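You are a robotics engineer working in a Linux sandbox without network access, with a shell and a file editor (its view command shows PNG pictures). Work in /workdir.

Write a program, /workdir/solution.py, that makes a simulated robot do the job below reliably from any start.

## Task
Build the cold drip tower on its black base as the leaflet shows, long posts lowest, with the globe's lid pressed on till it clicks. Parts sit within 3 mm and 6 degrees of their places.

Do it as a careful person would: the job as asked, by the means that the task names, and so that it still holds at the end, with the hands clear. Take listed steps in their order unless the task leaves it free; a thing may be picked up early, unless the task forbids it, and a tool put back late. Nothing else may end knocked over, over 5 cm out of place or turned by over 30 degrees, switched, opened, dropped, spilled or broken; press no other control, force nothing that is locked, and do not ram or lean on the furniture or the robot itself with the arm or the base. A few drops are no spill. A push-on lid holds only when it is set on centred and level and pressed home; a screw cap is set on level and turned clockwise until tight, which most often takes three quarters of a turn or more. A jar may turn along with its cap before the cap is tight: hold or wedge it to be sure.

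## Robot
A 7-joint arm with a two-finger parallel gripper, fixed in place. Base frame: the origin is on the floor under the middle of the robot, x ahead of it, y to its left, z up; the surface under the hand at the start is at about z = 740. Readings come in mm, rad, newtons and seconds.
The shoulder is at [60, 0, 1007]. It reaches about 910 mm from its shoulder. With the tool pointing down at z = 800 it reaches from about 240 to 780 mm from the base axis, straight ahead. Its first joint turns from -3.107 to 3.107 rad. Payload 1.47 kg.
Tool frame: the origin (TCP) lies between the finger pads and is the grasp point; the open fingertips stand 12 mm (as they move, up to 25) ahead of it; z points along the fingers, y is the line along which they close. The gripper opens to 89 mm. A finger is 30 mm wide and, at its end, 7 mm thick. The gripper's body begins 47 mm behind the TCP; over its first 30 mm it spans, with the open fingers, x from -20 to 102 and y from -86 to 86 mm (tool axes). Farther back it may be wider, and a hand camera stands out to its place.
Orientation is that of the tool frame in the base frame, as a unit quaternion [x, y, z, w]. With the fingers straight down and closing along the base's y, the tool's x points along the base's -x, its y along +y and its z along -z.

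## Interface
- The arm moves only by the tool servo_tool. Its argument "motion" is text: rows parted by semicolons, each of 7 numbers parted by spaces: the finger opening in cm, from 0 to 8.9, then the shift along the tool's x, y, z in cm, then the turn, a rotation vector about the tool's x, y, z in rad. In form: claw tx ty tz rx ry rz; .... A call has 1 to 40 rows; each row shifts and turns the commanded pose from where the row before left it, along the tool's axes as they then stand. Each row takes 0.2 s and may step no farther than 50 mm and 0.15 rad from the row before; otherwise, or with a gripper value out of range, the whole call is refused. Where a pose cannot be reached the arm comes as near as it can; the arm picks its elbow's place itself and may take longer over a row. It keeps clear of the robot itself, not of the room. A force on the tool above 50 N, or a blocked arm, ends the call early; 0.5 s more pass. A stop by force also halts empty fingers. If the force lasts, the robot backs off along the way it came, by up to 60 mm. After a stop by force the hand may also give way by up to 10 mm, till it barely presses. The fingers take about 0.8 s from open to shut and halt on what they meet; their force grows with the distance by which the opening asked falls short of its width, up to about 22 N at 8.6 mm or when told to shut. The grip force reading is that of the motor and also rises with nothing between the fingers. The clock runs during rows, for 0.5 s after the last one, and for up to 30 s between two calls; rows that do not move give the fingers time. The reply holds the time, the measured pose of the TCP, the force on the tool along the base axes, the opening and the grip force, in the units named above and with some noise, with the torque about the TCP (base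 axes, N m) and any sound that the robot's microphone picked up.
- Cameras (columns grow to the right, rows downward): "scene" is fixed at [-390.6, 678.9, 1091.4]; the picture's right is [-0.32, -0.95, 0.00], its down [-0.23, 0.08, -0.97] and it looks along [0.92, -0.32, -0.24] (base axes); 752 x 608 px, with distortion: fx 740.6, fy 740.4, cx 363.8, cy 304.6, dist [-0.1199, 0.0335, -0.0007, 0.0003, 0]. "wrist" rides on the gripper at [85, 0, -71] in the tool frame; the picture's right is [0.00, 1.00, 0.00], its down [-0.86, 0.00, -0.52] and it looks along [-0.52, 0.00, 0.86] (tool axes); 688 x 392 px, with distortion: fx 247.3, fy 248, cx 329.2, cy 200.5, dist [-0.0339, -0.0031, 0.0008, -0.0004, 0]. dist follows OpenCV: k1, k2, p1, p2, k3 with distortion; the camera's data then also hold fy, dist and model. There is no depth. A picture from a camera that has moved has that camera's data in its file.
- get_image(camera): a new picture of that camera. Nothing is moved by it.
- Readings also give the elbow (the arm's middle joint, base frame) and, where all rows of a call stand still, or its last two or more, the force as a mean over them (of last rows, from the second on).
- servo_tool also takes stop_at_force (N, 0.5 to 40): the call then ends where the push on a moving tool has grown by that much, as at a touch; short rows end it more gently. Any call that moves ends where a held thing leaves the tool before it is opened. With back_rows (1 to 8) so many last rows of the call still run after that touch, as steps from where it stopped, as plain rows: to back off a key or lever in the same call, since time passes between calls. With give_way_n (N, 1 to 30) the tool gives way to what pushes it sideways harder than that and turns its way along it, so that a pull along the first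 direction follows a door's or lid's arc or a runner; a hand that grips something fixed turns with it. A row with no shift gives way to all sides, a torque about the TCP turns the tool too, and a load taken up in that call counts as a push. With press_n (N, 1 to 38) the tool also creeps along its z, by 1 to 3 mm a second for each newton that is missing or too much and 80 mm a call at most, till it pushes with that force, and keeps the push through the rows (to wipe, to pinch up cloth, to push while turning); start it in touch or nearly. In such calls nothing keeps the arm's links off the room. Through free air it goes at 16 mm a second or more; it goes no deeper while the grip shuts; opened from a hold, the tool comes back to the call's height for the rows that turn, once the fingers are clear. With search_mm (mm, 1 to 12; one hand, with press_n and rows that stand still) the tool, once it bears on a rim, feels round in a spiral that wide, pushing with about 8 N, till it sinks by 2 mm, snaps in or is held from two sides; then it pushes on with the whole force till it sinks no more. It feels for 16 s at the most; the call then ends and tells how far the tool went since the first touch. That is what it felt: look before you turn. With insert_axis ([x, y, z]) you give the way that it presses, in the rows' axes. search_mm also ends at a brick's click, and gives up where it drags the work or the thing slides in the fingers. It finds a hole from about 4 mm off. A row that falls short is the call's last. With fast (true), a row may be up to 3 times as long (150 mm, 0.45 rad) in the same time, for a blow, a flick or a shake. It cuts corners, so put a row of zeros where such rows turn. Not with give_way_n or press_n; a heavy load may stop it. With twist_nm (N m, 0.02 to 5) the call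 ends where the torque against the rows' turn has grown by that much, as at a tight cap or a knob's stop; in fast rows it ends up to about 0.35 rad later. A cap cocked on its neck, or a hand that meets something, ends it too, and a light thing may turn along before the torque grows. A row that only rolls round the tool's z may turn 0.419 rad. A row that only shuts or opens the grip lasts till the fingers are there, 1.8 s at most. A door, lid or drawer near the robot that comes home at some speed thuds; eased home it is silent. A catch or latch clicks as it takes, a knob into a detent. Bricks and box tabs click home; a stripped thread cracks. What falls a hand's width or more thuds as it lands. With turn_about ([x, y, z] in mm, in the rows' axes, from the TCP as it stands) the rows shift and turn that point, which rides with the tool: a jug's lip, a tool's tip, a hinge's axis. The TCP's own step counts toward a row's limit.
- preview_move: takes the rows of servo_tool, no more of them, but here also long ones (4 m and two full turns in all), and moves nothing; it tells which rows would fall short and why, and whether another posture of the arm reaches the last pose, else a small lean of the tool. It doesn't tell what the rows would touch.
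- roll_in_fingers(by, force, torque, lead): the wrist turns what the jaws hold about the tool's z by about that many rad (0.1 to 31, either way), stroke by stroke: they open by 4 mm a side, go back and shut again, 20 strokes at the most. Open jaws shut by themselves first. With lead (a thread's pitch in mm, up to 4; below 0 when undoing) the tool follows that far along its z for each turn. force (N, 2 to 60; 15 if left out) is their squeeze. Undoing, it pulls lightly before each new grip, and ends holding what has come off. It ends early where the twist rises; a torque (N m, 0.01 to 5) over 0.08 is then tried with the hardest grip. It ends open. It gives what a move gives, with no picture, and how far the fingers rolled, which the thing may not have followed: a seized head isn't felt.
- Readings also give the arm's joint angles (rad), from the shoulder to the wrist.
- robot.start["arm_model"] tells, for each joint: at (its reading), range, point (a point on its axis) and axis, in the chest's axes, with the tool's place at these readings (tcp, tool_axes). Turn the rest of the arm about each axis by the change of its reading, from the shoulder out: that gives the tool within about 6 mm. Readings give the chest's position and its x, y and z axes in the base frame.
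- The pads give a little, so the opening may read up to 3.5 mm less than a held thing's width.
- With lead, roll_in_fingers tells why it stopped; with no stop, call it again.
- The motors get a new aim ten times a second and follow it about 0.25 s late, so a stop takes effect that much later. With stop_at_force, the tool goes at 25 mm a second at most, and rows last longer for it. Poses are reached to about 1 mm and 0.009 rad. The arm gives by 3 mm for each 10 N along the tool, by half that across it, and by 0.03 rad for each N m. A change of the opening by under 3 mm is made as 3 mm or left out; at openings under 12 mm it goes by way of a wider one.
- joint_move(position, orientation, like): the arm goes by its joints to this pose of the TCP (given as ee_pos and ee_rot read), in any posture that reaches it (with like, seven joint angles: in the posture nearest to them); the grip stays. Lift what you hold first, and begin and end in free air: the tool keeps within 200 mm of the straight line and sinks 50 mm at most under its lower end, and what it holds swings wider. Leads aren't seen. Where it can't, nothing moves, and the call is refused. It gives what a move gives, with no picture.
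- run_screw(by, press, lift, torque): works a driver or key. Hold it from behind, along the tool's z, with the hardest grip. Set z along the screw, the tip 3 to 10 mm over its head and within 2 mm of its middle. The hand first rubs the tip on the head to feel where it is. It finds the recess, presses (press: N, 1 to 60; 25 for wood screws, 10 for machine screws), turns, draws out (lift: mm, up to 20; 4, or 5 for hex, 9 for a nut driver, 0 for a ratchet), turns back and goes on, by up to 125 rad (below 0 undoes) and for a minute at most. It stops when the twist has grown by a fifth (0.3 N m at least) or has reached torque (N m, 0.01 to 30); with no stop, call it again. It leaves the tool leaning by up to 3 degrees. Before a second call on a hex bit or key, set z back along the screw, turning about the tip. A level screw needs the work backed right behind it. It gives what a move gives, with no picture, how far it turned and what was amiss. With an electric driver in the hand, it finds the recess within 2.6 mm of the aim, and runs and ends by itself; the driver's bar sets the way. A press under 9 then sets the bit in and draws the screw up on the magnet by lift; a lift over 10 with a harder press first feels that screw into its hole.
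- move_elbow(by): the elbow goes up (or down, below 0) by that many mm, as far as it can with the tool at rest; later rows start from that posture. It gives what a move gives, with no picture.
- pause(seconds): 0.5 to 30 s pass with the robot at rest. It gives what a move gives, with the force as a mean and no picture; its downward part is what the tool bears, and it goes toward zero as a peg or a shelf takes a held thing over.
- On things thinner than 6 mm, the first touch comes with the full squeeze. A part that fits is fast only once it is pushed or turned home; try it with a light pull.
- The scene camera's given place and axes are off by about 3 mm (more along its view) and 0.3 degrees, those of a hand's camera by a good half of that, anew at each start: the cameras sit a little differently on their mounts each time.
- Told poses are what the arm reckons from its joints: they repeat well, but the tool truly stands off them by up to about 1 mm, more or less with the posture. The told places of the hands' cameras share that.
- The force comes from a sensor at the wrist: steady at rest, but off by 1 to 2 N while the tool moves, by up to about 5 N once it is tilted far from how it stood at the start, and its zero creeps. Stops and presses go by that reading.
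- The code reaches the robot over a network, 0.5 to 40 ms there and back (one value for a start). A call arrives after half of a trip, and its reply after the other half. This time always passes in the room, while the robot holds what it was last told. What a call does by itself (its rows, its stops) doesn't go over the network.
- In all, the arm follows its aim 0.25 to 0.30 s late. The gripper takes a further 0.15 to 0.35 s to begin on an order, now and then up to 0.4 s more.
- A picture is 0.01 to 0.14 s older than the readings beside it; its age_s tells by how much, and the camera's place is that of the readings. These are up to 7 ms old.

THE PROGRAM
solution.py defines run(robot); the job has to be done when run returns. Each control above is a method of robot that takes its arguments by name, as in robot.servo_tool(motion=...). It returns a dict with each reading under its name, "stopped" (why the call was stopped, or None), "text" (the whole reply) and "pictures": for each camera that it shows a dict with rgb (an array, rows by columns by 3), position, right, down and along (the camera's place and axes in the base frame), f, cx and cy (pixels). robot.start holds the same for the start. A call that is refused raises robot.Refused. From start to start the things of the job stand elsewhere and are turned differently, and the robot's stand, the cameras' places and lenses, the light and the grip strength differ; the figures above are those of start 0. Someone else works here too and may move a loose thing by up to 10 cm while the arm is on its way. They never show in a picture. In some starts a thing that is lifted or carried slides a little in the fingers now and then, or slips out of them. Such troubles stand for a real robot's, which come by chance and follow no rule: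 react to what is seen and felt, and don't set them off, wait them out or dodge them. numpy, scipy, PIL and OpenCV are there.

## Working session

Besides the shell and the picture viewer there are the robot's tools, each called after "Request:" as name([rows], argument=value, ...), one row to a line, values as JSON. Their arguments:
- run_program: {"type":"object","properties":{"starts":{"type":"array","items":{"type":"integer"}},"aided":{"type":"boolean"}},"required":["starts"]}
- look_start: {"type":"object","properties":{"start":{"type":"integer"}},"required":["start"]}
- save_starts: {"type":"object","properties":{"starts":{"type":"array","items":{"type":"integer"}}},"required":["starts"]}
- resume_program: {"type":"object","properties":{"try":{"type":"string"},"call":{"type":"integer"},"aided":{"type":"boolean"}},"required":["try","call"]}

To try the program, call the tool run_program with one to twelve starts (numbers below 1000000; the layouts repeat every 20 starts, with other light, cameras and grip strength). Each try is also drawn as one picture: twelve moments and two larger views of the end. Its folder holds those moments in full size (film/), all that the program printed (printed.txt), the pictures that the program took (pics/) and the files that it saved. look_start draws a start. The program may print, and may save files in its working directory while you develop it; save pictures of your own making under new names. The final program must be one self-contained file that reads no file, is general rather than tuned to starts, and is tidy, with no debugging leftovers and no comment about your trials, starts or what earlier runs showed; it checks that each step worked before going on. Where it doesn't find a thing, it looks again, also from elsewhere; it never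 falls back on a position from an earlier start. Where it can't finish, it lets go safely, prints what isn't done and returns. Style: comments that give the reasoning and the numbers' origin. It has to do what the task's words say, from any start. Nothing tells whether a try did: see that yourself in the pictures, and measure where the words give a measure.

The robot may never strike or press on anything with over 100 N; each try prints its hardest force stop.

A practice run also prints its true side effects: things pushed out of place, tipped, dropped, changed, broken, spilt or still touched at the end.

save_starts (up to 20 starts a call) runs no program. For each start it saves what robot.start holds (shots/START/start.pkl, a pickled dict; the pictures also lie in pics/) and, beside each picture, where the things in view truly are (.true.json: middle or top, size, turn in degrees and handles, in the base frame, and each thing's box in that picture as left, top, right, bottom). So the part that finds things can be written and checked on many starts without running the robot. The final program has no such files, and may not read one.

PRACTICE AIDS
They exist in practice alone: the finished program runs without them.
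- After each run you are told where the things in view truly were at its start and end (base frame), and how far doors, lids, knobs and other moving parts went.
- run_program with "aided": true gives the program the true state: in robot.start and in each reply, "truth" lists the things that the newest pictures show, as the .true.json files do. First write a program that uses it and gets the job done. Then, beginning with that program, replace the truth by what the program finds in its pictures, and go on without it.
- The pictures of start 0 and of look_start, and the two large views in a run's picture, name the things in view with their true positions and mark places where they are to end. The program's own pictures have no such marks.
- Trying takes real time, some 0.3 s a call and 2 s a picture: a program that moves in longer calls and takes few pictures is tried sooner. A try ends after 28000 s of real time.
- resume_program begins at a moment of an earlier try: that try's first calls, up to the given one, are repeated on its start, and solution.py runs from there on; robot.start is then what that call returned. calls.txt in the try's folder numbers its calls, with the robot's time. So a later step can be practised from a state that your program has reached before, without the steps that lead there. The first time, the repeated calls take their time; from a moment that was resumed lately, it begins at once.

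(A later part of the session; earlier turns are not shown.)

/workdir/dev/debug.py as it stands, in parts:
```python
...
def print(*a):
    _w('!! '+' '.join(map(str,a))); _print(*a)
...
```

View /workdir/dev/t.png

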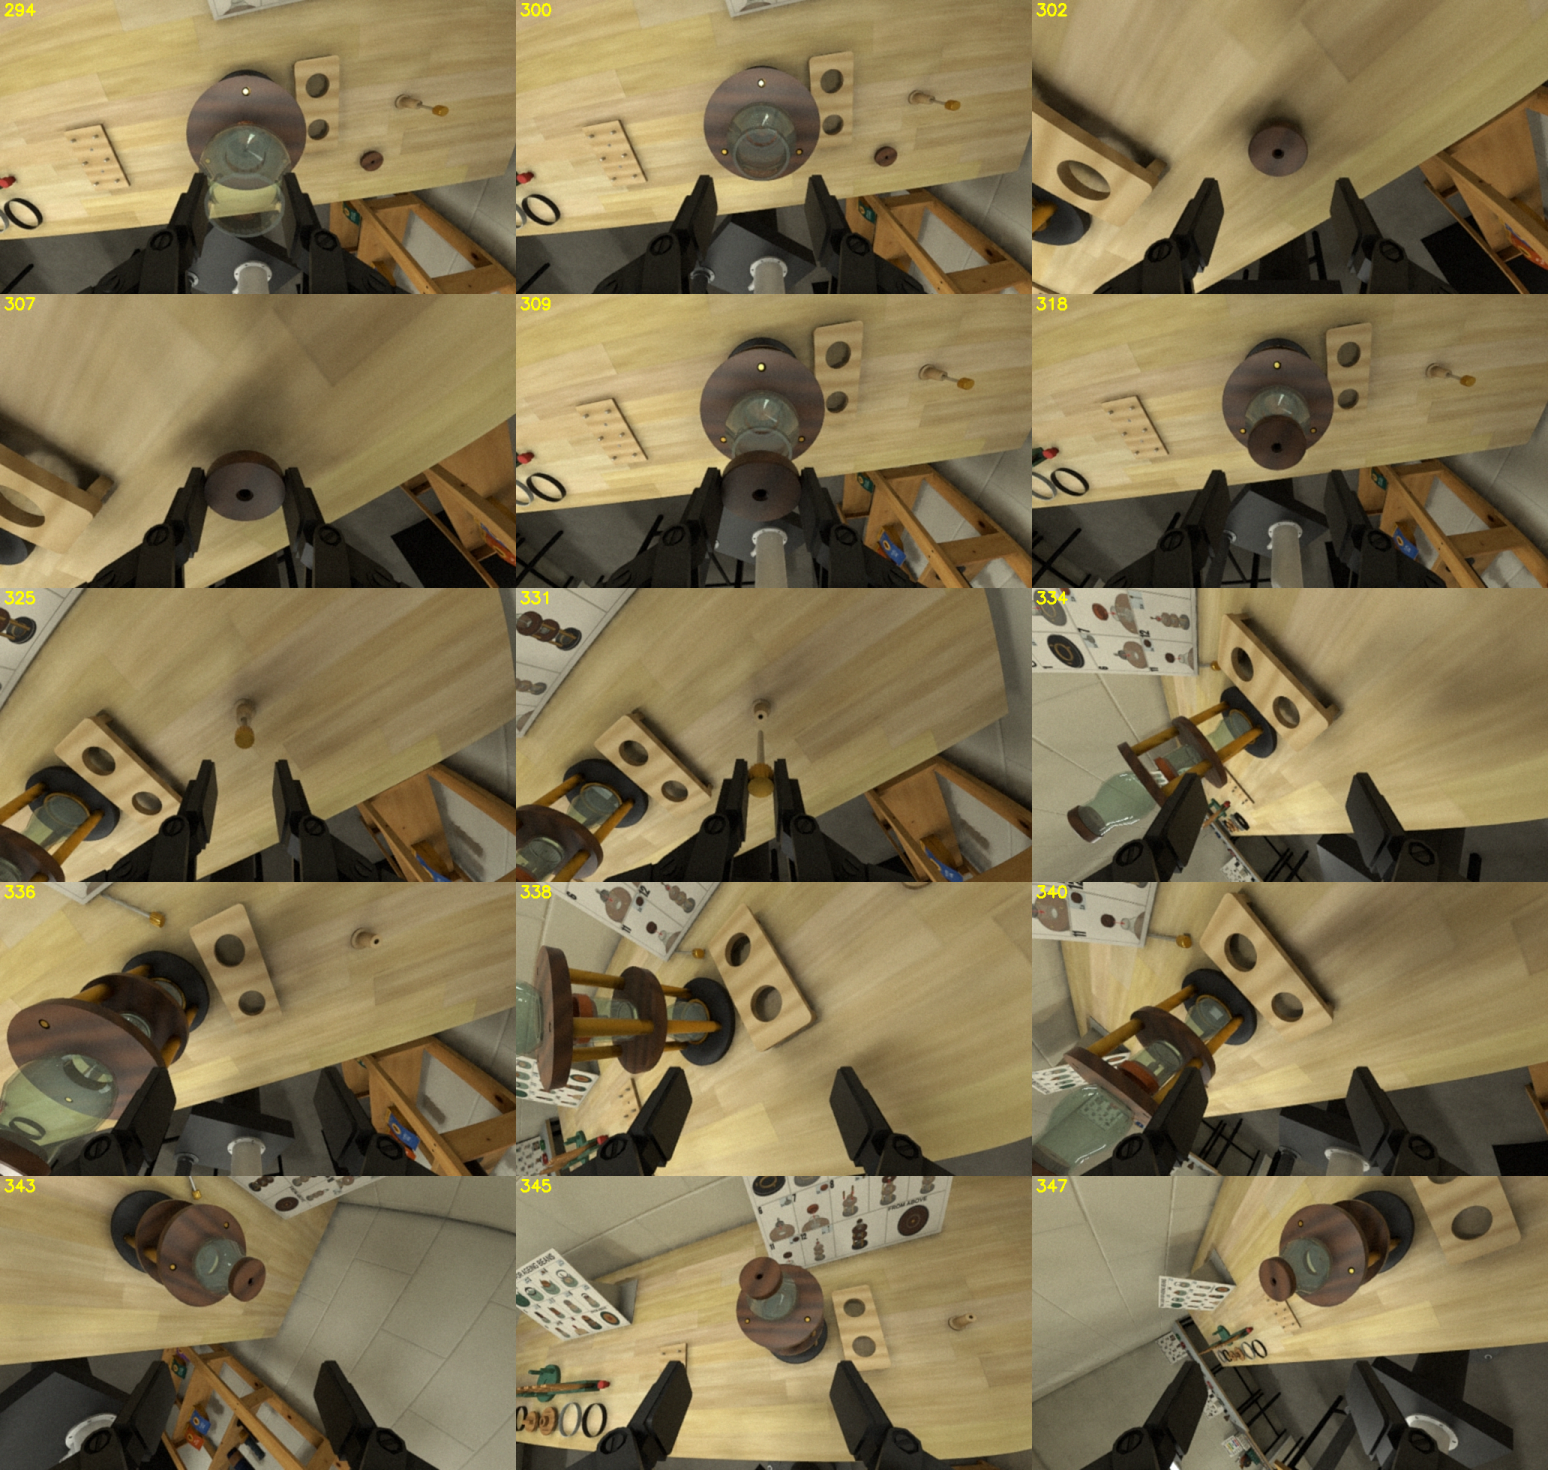

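View /workdir/dev/t2.png

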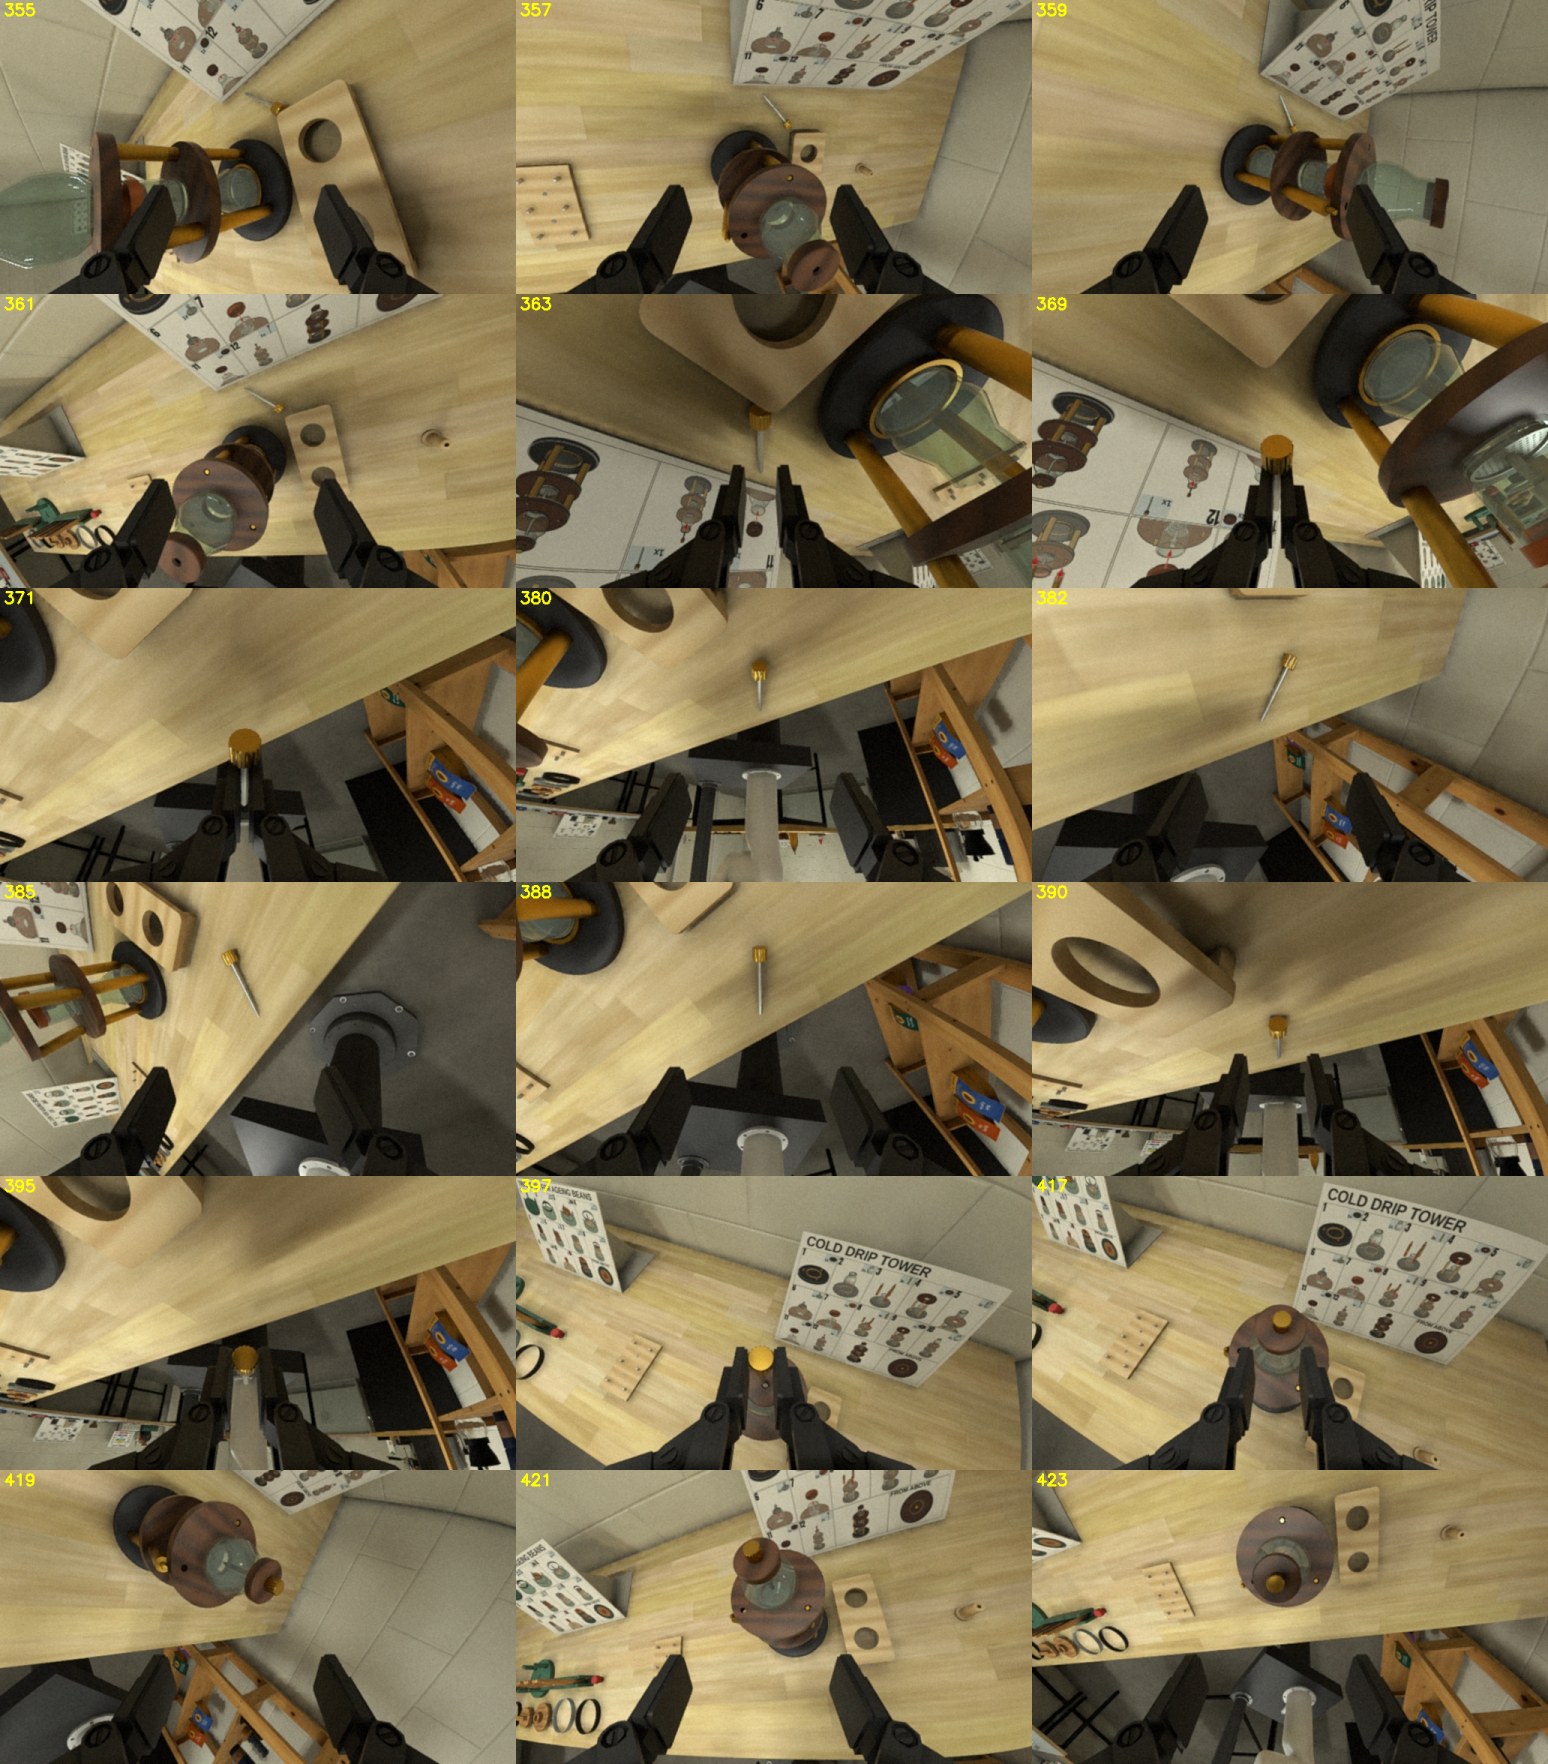

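```bash
cd /workdir && python3 - <<'E'
import cv2,numpy as np
a=cv2.imread('runs/041_start400/film/10_566s.png'); print(a.shape)
a=cv2.resize(a[100:450,250:650],None,fx=2,fy=2,interpolation=cv2.INTER_CUBIC)
b=cv2.resize(cv2.imread('runs/041_start400/pics/355_wrist.png'),None,fx=1.78,fy=1.78,interpolation=cv2.INTER_CUBIC)
h=max(a.shape[0],b.shape[0]); 
pad=lambda im: np.vstack([im,np.zeros((h-im.shape[0],im.shape[1],3),np.uint8)])
cv2.imwrite('dev/t.png',np.hstack([pad(a),pad(b)]))
E
for n in 347 355 357; do cat runs/041_start400/pics/${n}_wrist.json; echo; done; cat src/20_see.py; cat src/45_order.py; ls dev
```

```text
(400, 640, 3)
{"position": [598.8, 203.2, 1176.0], "right": [0.032, -0.7344, -0.678], "down": [-0.744, -0.4705, 0.4745], "along": [-0.6674, 0.4893, -0.5614], "f": 247.3, "cx": 329.2, "cy": 200.5, "fy": 248.0, "dist": [-0.0339, -0.0031, 0.0008, -0.0004, 0], "model": "radial", "age_s": 0.017}
{"position": [641.5, 170.8, 959.8], "right": [0.3251, -0.6067, -0.7254], "down": [-0.8894, -0.4569, -0.0165], "along": [-0.3214, 0.6505, -0.6882], "f": 247.3, "cx": 329.2, "cy": 200.5, "fy": 248.0, "dist": [-0.0339, -0.0031, 0.0008, -0.0004, 0], "model": "radial", "age_s": 0.033}
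{"position": [539.4, 511.2, 1142.1], "right": [0.7085, -0.6425, 0.292], "down": [-0.7057, -0.6473, 0.2882], "along": [0.0039, -0.4102, -0.912], "f": 247.3, "cx": 329.2, "cy": 200.5, "fy": 248.0, "dist": [-0.0339, -0.0031, 0.0008, -0.0004, 0], "model": "radial", "age_s": 0.019}
# ------------------------------------------------------------------------------------------- pictures

class Camera:
    """What all pictures of one camera share: how it truly sits on its mount, and its view of the bench wood."""

    def __init__(self):
        self.offset = np.zeros(6)   # shift and turn from the told place, in the camera's own axes
        self.sideways = []          # each measure of the first of those numbers that the fingers have given
        self.tint = None            # of the wood, roughly: the logs of red over green and of green over blue
        self.wood = None            # its log colour, once the whole bench has been seen

    def wood_colour(self, logs):
        """The log colour of the bench wood. The tint holds for a whole run, the brightness does not. Whatever the
        camera's cast, it is the commonest tint of the light surfaces ahead of the fingers in the first picture."""
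        logs = logs[::3, ::3].reshape(-1, 3)
        tints, spread = -np.diff(logs), np.array([0.04, 0.07])   # the planks differ by this much
        if self.tint is None:
            ahead, trials = np.s_[:len(logs) // 2], tints[:len(logs) // 2:50]
            alike = (np.abs(tints[ahead] - trials[:, None]) < spread).all(-1)
            self.tint = trials[np.argmax(alike @ np.exp(2 * logs[ahead, 1]))]
        middle, spread = (self.tint, 2 * spread) if self.wood is None else (-np.diff(self.wood), spread)
        wood = logs[(np.abs(tints - middle) < spread).all(1) & (logs[:, 1] > np.log(70))]
        if len(wood) < 0.05 * len(logs):
            return np.log(150) + [self.tint[0], 0, -self.tint[1]] if self.wood is None else self.wood
        colour = np.median(wood, 0)
        return colour if self.wood is None else self.wood + np.mean(colour - self.wood)


class View:
    """One picture, with its colours taken relative to the bench wood so that the light drops out."""

    def __init__(self, picture, camera, hand=None):
        self.camera = camera
        self.told_place = np.array(picture['position'], float)
        self.told_axes = Rotation.from_matrix(np.c_[picture['right'], picture['down'], picture['along']]).as_matrix()
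        self.focal = np.array([picture['f'], picture.get('fy', picture['f'])])
        self.centre = np.array([picture['cx'], picture['cy']])
        self.dist = np.array(picture.get('dist', [0] * 5), float)
        self.size = np.array(picture['rgb'].shape[1::-1])
        self.offset = None

        rgb = cv2.GaussianBlur(picture['rgb'].astype(np.float32), (0, 0), 0.7) + 4
        self.wood = camera.wood_colour(np.log(rgb))
        rgb /= np.exp(self.wood).astype(np.float32)
        # Edges are sought in mixes that are linear in the colour, so that blur does not shift them. Each mix
        # is scaled by about twice what the wood's own grain gives: redness, warmth, lightness.
        self.mixes = rgb @ np.array([[1 / 0.03, -1.35 / 0.03, 0.35 / 0.03], [0, 1 / 0.08, -1 / 0.08],
                                     [0.33 / 0.15] * 3], np.float32).T
        # In log colours grey lies at a warmth of -0.31 from the wood, and redness is 0 for both of them.
        logs = np.log(rgb)
        light, warm = logs[..., 1], logs[..., 1] - logs[..., 2]
        red = logs[..., 0] - logs[..., 1] - 0.35 * warm
        grey = ramp(warm, -0.1, -0.2) * ramp(np.abs(red), 0.08, 0.04)
        # Glass is greener than the bench, whose warmer planks are a little green too, but never as green as paint.
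        tint = red + np.interp(warm, [-0.25, -0.1, 0, 0.15], [0, -0.012, 0, 0.05])
        stuffs = {'glass': (ramp(tint, -0.015, -0.05) * ramp(red, -0.24, -0.18) * ramp(warm, 0.2, 0.1)
                            * ramp(light, -1.1, -0.8)),
                  'walnut': ramp(red, 0.04, 0.1) * ramp(red, 0.34, 0.26) * ramp(light, -0.05, -0.25),
                  'copper': ramp(red, 0.16, 0.3),
                  'brass': ramp(warm, 0.18, 0.36) * ramp(red, 0.16, 0.08),
                  'steel': grey * ramp(light, -0.75, -0.55),
                  'black': grey * ramp(light, -0.35, -0.55),
                  'wood': ramp(np.abs(red), 0.06, 0.035) * ramp(np.abs(warm), 0.17, 0.1) * ramp(light, -0.9, -0.6)}
        self.stuffs = {name: (255 * share).astype(np.uint8) for name, share in stuffs.items()}
        self.open = np.full(light.shape, 255, np.uint8)   # where the hand is not in the way
        if hand is not None:
            tcp, tool, opening = hand
            self.leave_out([tcp + block_skin(corners, 8) @ tool.T for corners in hand_blocks(opening)[:10]])

    def leave_out(self, skins):
        """Leaves out of the view what each of these sets of points encloses, and 4 pixels round that."""
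        rest = np.full_like(self.open, 255)
        for points in skins:
            pixels, ahead = self.project(points, margin=-300)
            if ahead.sum() > 2:
                cv2.fillConvexPoly(rest, cv2.convexHull(pixels[ahead].astype(np.int32)), 0)
        self.open = cv2.min(self.open, cv2.erode(rest, np.ones((9, 9), np.uint8)))

    def ignoring(self, things):
        """The same view with these things left out of it."""
        view = copy.copy(self)
        view.leave_out([thing.place(thing.shape.skin(15)) for thing in things])
        return view

    def centre_on_fingers(self, tcp, tool, opening):
        """Shifts the camera sideways so that the fingers lie evenly about the tool's middle. What they hold is
        then seen where it is reckoned to be, and its seat is measured against that. The edges of a held part can
        mislead a single picture by 2 mm, so the median over all pictures so far is taken."""
        across = np.arange(-60, 60.1, 0.25)
        points = np.stack(np.broadcast_arrays(15.0, across, fingertip(opening) - np.arange(3, 36, 2)[:, None]), -1)
        light = np.log(np.maximum(sample(self.mixes, self.project(tcp + points @ tool.T)[0])[..., 2], 0.1))
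        slopes = np.diff(light, axis=1) * (np.abs(np.abs(across[1:]) - opening / 2 - 7) < 11)
        # An edge and its mirror image have opposite slopes, so folding them shows twice the middle's offset.
        folded = signal.fftconvolve(slopes, slopes, axes=1).sum(0)
        near = folded[len(folded) // 2 - 16:len(folded) // 2 + 17]
        camera = self.camera
        camera.sideways.append(camera.offset[0] - (np.argmin(near) - 16) * 0.25 / 2)
        camera.offset = np.r_[np.median(camera.sideways), camera.offset[1:]]

    def pose(self):
        """The camera's place and axes with its mount's error taken out."""
        if self.offset is not self.camera.offset:
            self.offset = self.camera.offset
            self.corrected = self.told_place + self.told_axes @ self.offset[:3], self.told_axes @ turn(self.offset[3:])
        return self.corrected

    def project(self, points, margin=2):
        """The pixels of points, and which of them fall in the picture."""
        place, axes = self.pose()
        local = ((points - place) @ axes).astype(np.float32)
        depth = np.maximum(local[..., 2], 1e-3)
        x, y = np.clip(local[..., 0] / depth, -3, 3), np.clip(local[..., 1] / depth, -3, 3)
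        k1, k2, p1, p2, k3 = self.dist.tolist()
        r2 = x * x + y * y
        gain = 1 + r2 * (k1 + r2 * (k2 + r2 * k3))
        u = (x * gain + 2 * p1 * x * y + p2 * (r2 + 2 * x * x)) * float(self.focal[0]) + float(self.centre[0])
        v = (y * gain + p1 * (r2 + 2 * y * y) + 2 * p2 * x * y) * float(self.focal[1]) + float(self.centre[1])
        # Far off the axis the lens model folds back into the picture, hence the bound on r2.
        last_u, last_v = self.size - 1 - margin
        seen = (r2 < 4) & (u > margin) & (v > margin) & (u < last_u) & (v < last_v)
        return np.stack([u, v], -1), seen

    def shows(self, points):
        """Which of the points are in the picture and not behind the hand."""
        pixels, seen = self.project(points)
        return seen & (sample(self.open, pixels) > 200)

    def silhouette(self, thing, from_height=0):
        """Where in the picture a turned thing is, as a mask of zeros and ones."""
        mask = np.zeros(self.open.shape, np.uint8)
        cut = thing.shape.cut[thing.shape.cut[:, 1] >= from_height]
        rings = cut[:, None, :1] * level(np.linspace(0, 2 * np.pi, 24, endpoint=False)) + cut[:, None, 1:] * UP
        pixels, seen = self.project(thing.place(rings), margin=-300)
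        pixels = (pixels * 8).astype(np.int32)
        for i in np.flatnonzero(seen[:-1].all(1) & seen[1:].all(1)):
            cv2.fillConvexPoly(mask, cv2.convexHull(pixels[i:i + 2].reshape(-1, 2)), 1, shift=3)
        if cut[0, 0] > 10 and seen.all():   # what shows through a plate's hole
            ends = [cv2.fillConvexPoly(np.zeros_like(mask), pixels[i], 1, shift=3) for i in (0, -2)]
            mask[(ends[0] & ends[1]) > 0] = 0
        return mask

    def telling(self, stuff):
        """How much each pixel says on whether this stuff is there: glass shows its tint only before wood,
        and other stuffs lose theirs behind glass."""
        if stuff == 'glass':
            return cv2.min(cv2.add(self.stuffs['glass'], self.stuffs['wood']), self.open)
        return cv2.min(255 - self.stuffs['glass'] // 2, self.open)


def sample(layer, pixels):
    """Bilinear samples of a picture at an array of pixels of any shape."""
    flat = pixels.reshape(-1, 2)
    padded = np.zeros(((len(flat) // 1024 + 1) * 1024, 2), np.float32)
    padded[:len(flat)] = flat
    values = cv2.remap(layer, padded.reshape(-1, 1024, 2), None, cv2.INTER_LINEAR, borderMode=cv2.BORDER_REPLICATE)
    return values.reshape((-1,) + layer.shape[2:])[:len(flat)].reshape(pixels.shape[:-1] + layer.shape[2:])


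# ----------------------------------------------------------------------------------- fitting outlines

def cut_outline(cut, eye, step):
    """Edge points of one turned piece as seen from eye, in its own axes: the points, the edge's direction,
    the way out of the solid, and whether the edge is a border against the background or only a crease."""
    runs = np.diff(cut, axis=0)
    normals = unit(runs[:, ::-1] * [1, -1])
    away, bearing = max(np.hypot(eye[0], eye[1]), 1e-6), np.arctan2(eye[1], eye[0])
    found = []
    for (radius, height), before, after in zip(cut[1:-1], normals[:-1], normals[1:]):
        bend = before[0] * after[1] - before[1] * after[0]
        if radius == 0 or bend <= 0:
            continue
        out = level(np.linspace(0, 2 * np.pi, max(10, int(2 * np.pi * radius / step)), endpoint=False))
        facing = [n[0] * (out @ eye - radius) + n[1] * (eye[2] - height) > 0 for n in (before, after)]
        border = facing[0] != facing[1]
        keep = border | (facing[0] & facing[1] & (bend > 0.9))
        both, out = before + after, out[keep]
        found.append((radius * out + height * UP, np.cross(UP, out), both[0] * out + both[1] * UP, border[keep]))
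    for start, run, normal in zip(cut, runs, normals):
        if normal[0] < 0.05:
            continue
        cosine = (start[0] - normal[1] * (eye[2] - start[1]) / normal[0]) / away
        count = int(np.linalg.norm(run) / step)
        if abs(cosine) < 1 and count:
            radii, heights = (start + (np.arange(count)[:, None] + 0.5) / count * run).T
            for out in level(bearing + np.array([1, -1]) * np.arccos(cosine)):
                found.append((np.outer(radii, out) + np.outer(heights, UP),
                              np.tile(run[0] * out + run[1] * UP, (count, 1)),
                              np.tile(normal[0] * out + normal[1] * UP, (count, 1)), np.ones(count, bool)))
    return [np.concatenate(column) for column in zip(*found)] if found else None


def hidden(points, eye, things):
    """Which of the points lie behind one of the things."""
    lengths = np.linalg.norm(eye - points, axis=1)
    ways = (eye - points) / lengths[:, None]
    blocked = np.zeros(len(points), bool)
    for thing in things:
        nearest = np.einsum('ij,ij->i', thing.middle - points, ways)
        inside = thing.span ** 2 - np.sum((thing.middle - points) ** 2, 1) + nearest ** 2
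        rays = np.flatnonzero((inside > 0) & (nearest > -thing.span) & ~blocked)
        if len(rays):
            chord = np.sqrt(inside[rays])
            first, last = np.maximum(nearest[rays] - chord, 1), np.clip(nearest[rays] + chord, 1, lengths[rays])
            along = np.linspace(first, last, 40, axis=1)
            blocked[rays] = thing.distance(points[rays, None] + along[..., None] * ways[rays, None]).min(1) < -0.3
    return blocked


class Edges:
    """For one thing in one view: the points of its outline, and the picture's edges across each of them."""

    def __init__(self, thing, view, others, reach):
        eye = view.pose()[0]
        scale = np.linalg.norm(thing.middle - eye) / view.focal[0]
        blockers = [thing] + [other for other in others if other is not thing and other.shape.stuff != 'glass']
        parts = []
        for cut, stuff, place in thing.shape.pieces:
            found = cut_outline(cut, (eye - thing.foot) @ thing.axes - place, max(3.5 * scale, 2.0))
            if found is not None:
                parts.append(self.search(thing, view, stuff, thing.place(found[0] + place), found[1] @ thing.axes.T,
                                         found[2] @ thing.axes.T, found[3], blockers, reach))
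        self.points, self.across, self.pixel, self.offsets, self.strengths = (np.concatenate(c) for c in zip(*parts))

    @staticmethod
    def search(thing, view, stuff, points, along, outward, border, blockers, reach):
        eye, axes = view.pose()
        sight = points - eye
        across = unit(np.cross(along, sight))
        across *= np.sign(np.einsum('ij,ij->i', across, outward))[:, None]
        keep = view.shows(points)
        keep[keep] = ~hidden(points[keep] + 0.6 * (across + unit(outward))[keep], eye, blockers)
        points, across, sight, border = points[keep], across[keep], sight[keep], border[keep]
        # Half-pixel steps across the edge, each the mean of three samples along it.
        pixel = (sight @ axes[:, 2]) / view.focal[0]
        steps = np.arange(-2 * reach - 5, 2 * reach + 6) / 2
        lines = points[:, None] + steps[:, None] * (pixel[:, None] * across)[:, None]
        beside = (pixel[:, None] * unit(np.cross(sight, across)))[:, None]
        pixels = view.project(np.stack([lines - 1.2 * beside, lines, lines + 1.2 * beside]))[0]
        mixes = sample(view.mixes, pixels).mean(0)
        change = mixes[:, 4:] - mixes[:, :-4]
        if stuff == 'glass':
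            # Glass makes whatever lies behind it greener, so only a rise in redness outward counts in full.
            change[..., 0] *= np.where(border[:, None] & (change[..., 0] < 0), 0.3, 1.3)
        slope = np.linalg.norm(change, axis=-1)[:, 2:-2]
        before, here, after = slope[:, :-2], slope[:, 1:-1], slope[:, 2:]
        peak = (here > before) & (here >= after) & (sample(view.open, pixels[1])[:, 5:-5] > 200)
        offsets = steps[5:-5] + 0.25 * peak * (before - after) / np.minimum(before - 2 * here + after, -1e-6)
        strengths = peak * here ** 3 / (here ** 3 + 1.0)
        if stuff is not None:
            # An edge counts for more where the part's own colour ends at it.
            share = sample(view.stuffs[stuff], pixels).mean(0) / 255
            ends = np.clip(0.45 + 0.55 * (share[:, :-10] - share[:, 10:]) + 0.2 * share[:, :-10], 0.1, 1)
            strengths *= np.where(border[:, None], ends, 0.3)
        else:
            strengths *= 0.6
        return points, across, pixel, offsets, strengths

    def rates(self, pivot):
        """How many pixels each point moves across its edge for a shift, and for a turn about the pivot."""
        return np.c_[self.across, np.cross(self.points - pivot, self.across)] / self.pixel[:, None]

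    def pull(self, moved, window):
        """Each point's miss to the edges within about a window of it, and how sure that is."""
        miss = self.offsets - moved[:, None]
        weights = self.strengths * np.exp(-0.5 * (miss / window) ** 2)
        total = weights.sum(1)
        return (weights * miss).sum(1) / (total + 1e-9), np.minimum(total, 1)


def freedom(sideways=0.0, upward=0.0, tilt=0.0, yaw=0.0):
    """The motions that a fit may make, as columns scaled by how far off each is likely to be."""
    spreads = np.array([sideways, sideways, upward, tilt, tilt, yaw])
    return np.diag(spreads)[:, spreads > 0]


def fit(jobs, views, others, reaches=(8, 4, 3), mount=None):
    """Moves each (thing, freedom) of jobs so that its outline falls on the edges in the views. With mount,
    a freedom too, the views' camera is corrected as well. Gives each thing's share of outline on an edge."""
    sizes = [free.shape[1] for _, free in jobs] + [0 if mount is None else mount.shape[1]]
    slots = np.split(np.arange(sum(sizes)), np.cumsum(sizes)[:-1])
    total = np.zeros(sum(sizes))
    for reach in reaches:
        terms = []
        for index, (thing, free) in enumerate(jobs):
            for view in views:
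                if not view.project(thing.middle, margin=-40)[1]:
                    continue
                edges = Edges(thing, view, others, reach)
                rates = np.zeros((len(edges.points), len(total)))
                rates[:, slots[index]] = edges.rates(thing.middle) @ free
                if mount is not None:
                    eye, axes = view.pose()
                    rates[:, slots[-1]] = -edges.rates(eye) @ np.kron(np.eye(2), axes) @ mount
                terms.append((index, edges, rates))
        step = np.zeros(len(total))
        for window in np.geomspace(reach / 2, 0.8, 6):
            # Neighbouring points err together, so each counts as if it were good to 2 pixels only.
            normal, right = 4 * np.eye(len(total)), -4 * (total + step)
            for _, edges, rates in terms:
                miss, sure = edges.pull(rates @ step, window)
                normal += (rates.T * sure) @ rates
                right += (rates.T * sure) @ miss
            step += np.linalg.solve(normal, right)
        total += step
        for (thing, free), slot in zip(jobs, slots):
            thing.shift(free @ step[slot])
        if mount is not None:
            views[0].camera.offset = views[0].camera.offset + mount @ step[slots[-1]]
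    support = np.zeros((len(jobs), 2))
    for index, edges, rates in terms:
        support[index] += edges.pull(rates @ step, 1.0)[1].sum(), len(rates)
    return support[:, 0] / np.maximum(support[:, 1], 20)


# ------------------------------------------------------------------------------------ the order of work

# The leaflet's steps: the kind of part, the step whose part gives its place, and its foot's height over that one's.
STEPS = ([('base', None, 0), ('carafe', 0, 16)] + [('long post', 0, 16)] * 3
         + [('plate', 0, 112), ('cylinder', 5, -16), ('disc', 6, 31), ('spreader', 6, 68)] + [('short post', 5, 12)] * 3
         + [('plate', 5, 82), ('globe', 12, -9), ('lid', 13, 90), ('rod', 14, -61)])
AWKWARD = 5.0   # a move's cost at which it comes near the arm's limits or within a few mm of other things
# A fallen part that no grasp can set upright is first put down at this tilt, in degrees. From under 50 it then
# drops onto its foot; the others stay lying, but where the hand can take them better. The hand can swing a part by
# about 100 degrees over the bench, so one that lies on its head is turned over by way of its rim.
TILTS_ASIDE = {'plate': [40], 'disc': [45], 'globe': [59], 'cylinder': [70], 'rod': [86], 'long post': [90],
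               'short post': [90], 'carafe': [106], 'lid': [84, 180], 'spreader': [84, 180]}


def goal_on(tower):
    """Where the next part belongs, going by the tower as it stands."""
    kind, step, height = STEPS[len(tower)]
    foot = tower[step].foot + height * UP
    if kind.endswith('post'):
        foot += tower[step].axes @ POST_PLACES[sum(thing.kind == kind for thing in tower)]
    return Thing(kind, foot, turn_z(tower[step].yaw))


class Scene:
    """What is known to stand where, and what to move next."""

    def __init__(self):
        self.furniture, self.loose, self.tower = [], [], []
        self.bare = np.zeros((0, 4))   # points of the bench, each with the radius of bare wood round it
        self.set_aside = []            # the kinds that have been set aside, once for each time
        self.failed = []               # the stances in which a part could not be taken since the tower last grew
        self.foreseen = False          # whether all steps to come have been thought through for these places

    def things(self, *but):
        return without(self.furniture + self.loose + self.tower, *but)

    def stance_for(self, thing, goal, others):
        return plan_move(thing, [(goal, 0)], others, self.failed)[0]

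    def next_move(self):
        """The part to move next, the stance to take it in (None if there is none) and its place aside, if any.
        A part that is in the way, or that the growing tower would put out of reach, is set aside in good time."""
        tower, loose, due = list(self.tower), list(self.loose), None
        while len(tower) < len(STEPS) and not (due and self.foreseen):
            goal = goal_on(tower)
            # The near posts stand in the way of the far ones; the far plate is best taken while the tower is low.
            parts = sorted((thing for thing in loose if thing.kind == goal.kind),
                           key=lambda thing: flat_gap(thing.foot, SHOULDER), reverse=goal.kind == 'plate')
            thing, stance = parts[0] if parts else None, None
            for part in parts:
                others = without(self.furniture + loose + tower, part)
                trial = None if lying_on(part, loose) else self.stance_for(part, goal, others)
                if cost_of(trial) < cost_of(stance):
                    thing, stance = part, trial
                if cost_of(stance) < AWKWARD:
                    break
            if thing and cost_of(stance) > AWKWARD:
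                remedy = self.remedy(thing, goal, cost_of(stance), loose, tower)
                if remedy:
                    return remedy
            if not due and not stance:
                return thing, None, None
            due = due or (thing, stance, None)
            loose = without(loose, thing)
            tower.append(goal)
        self.foreseen = True
        return due

    def remedy(self, thing, goal, cost, loose, tower):
        """A move aside that makes this thing's move to its goal clearly easier, or None."""
        for rider in lying_on(thing, loose):
            return self.move_aside(rider, AWKWARD)
        near = [other for other in without(loose, thing) if flat_gap(other.middle, thing.middle) < other.span + 110]
        near = sorted(near, key=lambda other: flat_gap(other.middle, thing.middle))[:2]
        for other in near:
            others = without(self.furniture + loose + tower, thing, other)
            if cost_of(self.stance_for(thing, goal, others)) < min(cost - 1.5, AWKWARD):
                move = self.move_aside(other, AWKWARD)
                if move:
                    return move
        move = self.move_aside(thing, cost - 1.5)
        if not move and near and thing.tilt > 0.1 and np.isinf(cost):   # it may be hemmed in even for that
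            return self.move_aside(near[0], AWKWARD)
        return move

    def move_aside(self, thing, bound):
        """The easiest move of a part to a place from which its move to the tower costs less than the bound."""
        if self.set_aside.count(thing.kind) >= 5 or lying_on(thing, self.things(thing)):
            return None
        best, least = None, np.inf
        for tilt in [0] + [tilt for tilt in TILTS_ASIDE[thing.kind] if thing.tilt > (2.6 if tilt > 150 else 0.1)]:
            laters = {place: later for place, later in self.places_aside(thing, np.radians(tilt))
                      if later < bound and flat_gap(place.foot, thing.foot) > 30}
            if laters:
                stance, place = plan_move(thing, list(laters.items()), self.things(thing), self.failed, aside=True)
                if stance and stance.cost + laters[place] < least:
                    best, least = (thing, stance, place), stance.cost + laters[place]
            if least < (np.inf if tilt else AWKWARD + 2):
                break
        return best

    def places_aside(self, thing, tilt):
        """Places where a part can wait, each with the cost of taking it from there to the tower, the least first."""
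        others, tower = self.things(thing), list(self.tower)
        while thing.kind in [kind for kind, _, _ in STEPS[len(tower) + 1:]]:
            tower.append(goal_on(tower))
        done = [kind for kind, _, _ in STEPS[:len(tower)]]
        then = self.furniture + tower + [other for other in without(self.loose, thing) if other.kind not in done]

        def later(place):
            return cost_of(self.stance_for(place, goal_on(tower), then))

        pairs = []
        if tilt:
            for spot in self.bare_spots(thing.span, others, 3):
                for bearing in to_polar(spot, DOWN)[1] + np.radians([0, 90, 180, 270]):
                    place = Thing(thing.kind, spot, turn(tilt * level(bearing)))
                    place.foot += (spot - place.middle) * [1, 1, 0]
                    place.foot[2] += BENCH - place.place(thing.shape.skin(3))[:, 2].min()
                    # Where it cannot go straight on to the tower, it can still be stood up in a further move.
                    pairs.append((place, min(later(Thing(thing.kind, spot) if tilt < 0.87 else place), 2 * AWKWARD)))
        elif thing.kind != 'rod':   # which does not stand at all
            if thing.kind in ('globe', 'cylinder'):   # they hardly stand on their spouts, which is what the rack is for
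                holes = [rack.place(hole) for rack in others if rack.kind == 'rack' for hole in RACK_HOLES]
                feet = [hole - SEATS[thing.kind][0] * UP for hole in holes
                        if all(flat_gap(hole, other.middle) > 45 for other in without(self.loose, thing))]
            else:
                feet = self.bare_spots(thing.shape.radius, others, 5)
            places = [Thing(thing.kind, foot, turn_z(thing.yaw + spin)) for foot in feet
                      for spin in ((0, 0.7, 1.4) if thing.kind == 'plate' else (0,))]
            pairs = [(place, later(place)) for place in places]
        return sorted(pairs, key=lambda pair: pair[1])

    def bare_spots(self, radius, others, most):
        """Separate spots of bare bench for a part of this radius, with room for the hand and in easy reach."""
        spots = self.bare[self.bare[:, 3] > radius + 15, :3]
        rim = radius * level(np.linspace(0, 2 * np.pi, 16, endpoint=False))
        cage = np.concatenate([share * rim + height * UP for share in (0.5, 1) for height in (5, 50, 100)])
        clear = room(spots[:, None] + cage, 0, others, bench=False)
        from_tower = np.linalg.norm(spots - self.tower[0].foot, axis=1) - radius
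        reach = np.linalg.norm((spots - SHOULDER)[:, :2], axis=1)
        worth = np.minimum(clear, 55) - np.abs(from_tower - 220) / 3 - np.abs(reach - 470) / 3
        worth[(clear < 25) | (from_tower < 120)] = -np.inf
        chosen = []
        while len(chosen) < most and np.isfinite(worth).any():
            chosen.append(spots[np.argmax(worth)])
            worth[np.linalg.norm(spots - chosen[-1], axis=1) < 70] = -np.inf
        return chosen


aided0.py
build.sh
data.py
debug.py
dropper.py
drops.py
ed.py
ends.py
final.sh
final_018.py
final_030.py
final_041.py
lib0.py
lib1.py
lint.py
ls.py
mc.py
mk.sh
mkresume.py
mkworlds.py
mont.py
rec.py
resumer.py
seat.py
shapefit.py
sol.py
src_017
src_018
src_024
src_030
src_041
t.png
t1.py
t10.py
t11.py
t12.py
t13.py
t14.py
t15.py
t16.py
t17.py
t18.py
t19.py
t2.png
t2.py
t20.py
t21.py
t22.py
t23.py
t3.py
t30.py
t31.py
t32.py
t33.py
t34.py
t35.py
t36.py
t37.py
t38.py
t39.py
t4.py
t40.py
t41.py
t42.py
t43.py
t44.py
t45.py
t46.py
t47.py
t48.py
t49.py
t5.py
t50.py
t51.py
t52.py
t53.py
t54.py
t55.py
t56.py
t6.py
t7.py
t8.py
t9.py
tv.py
util.py
worlds.pkl
```

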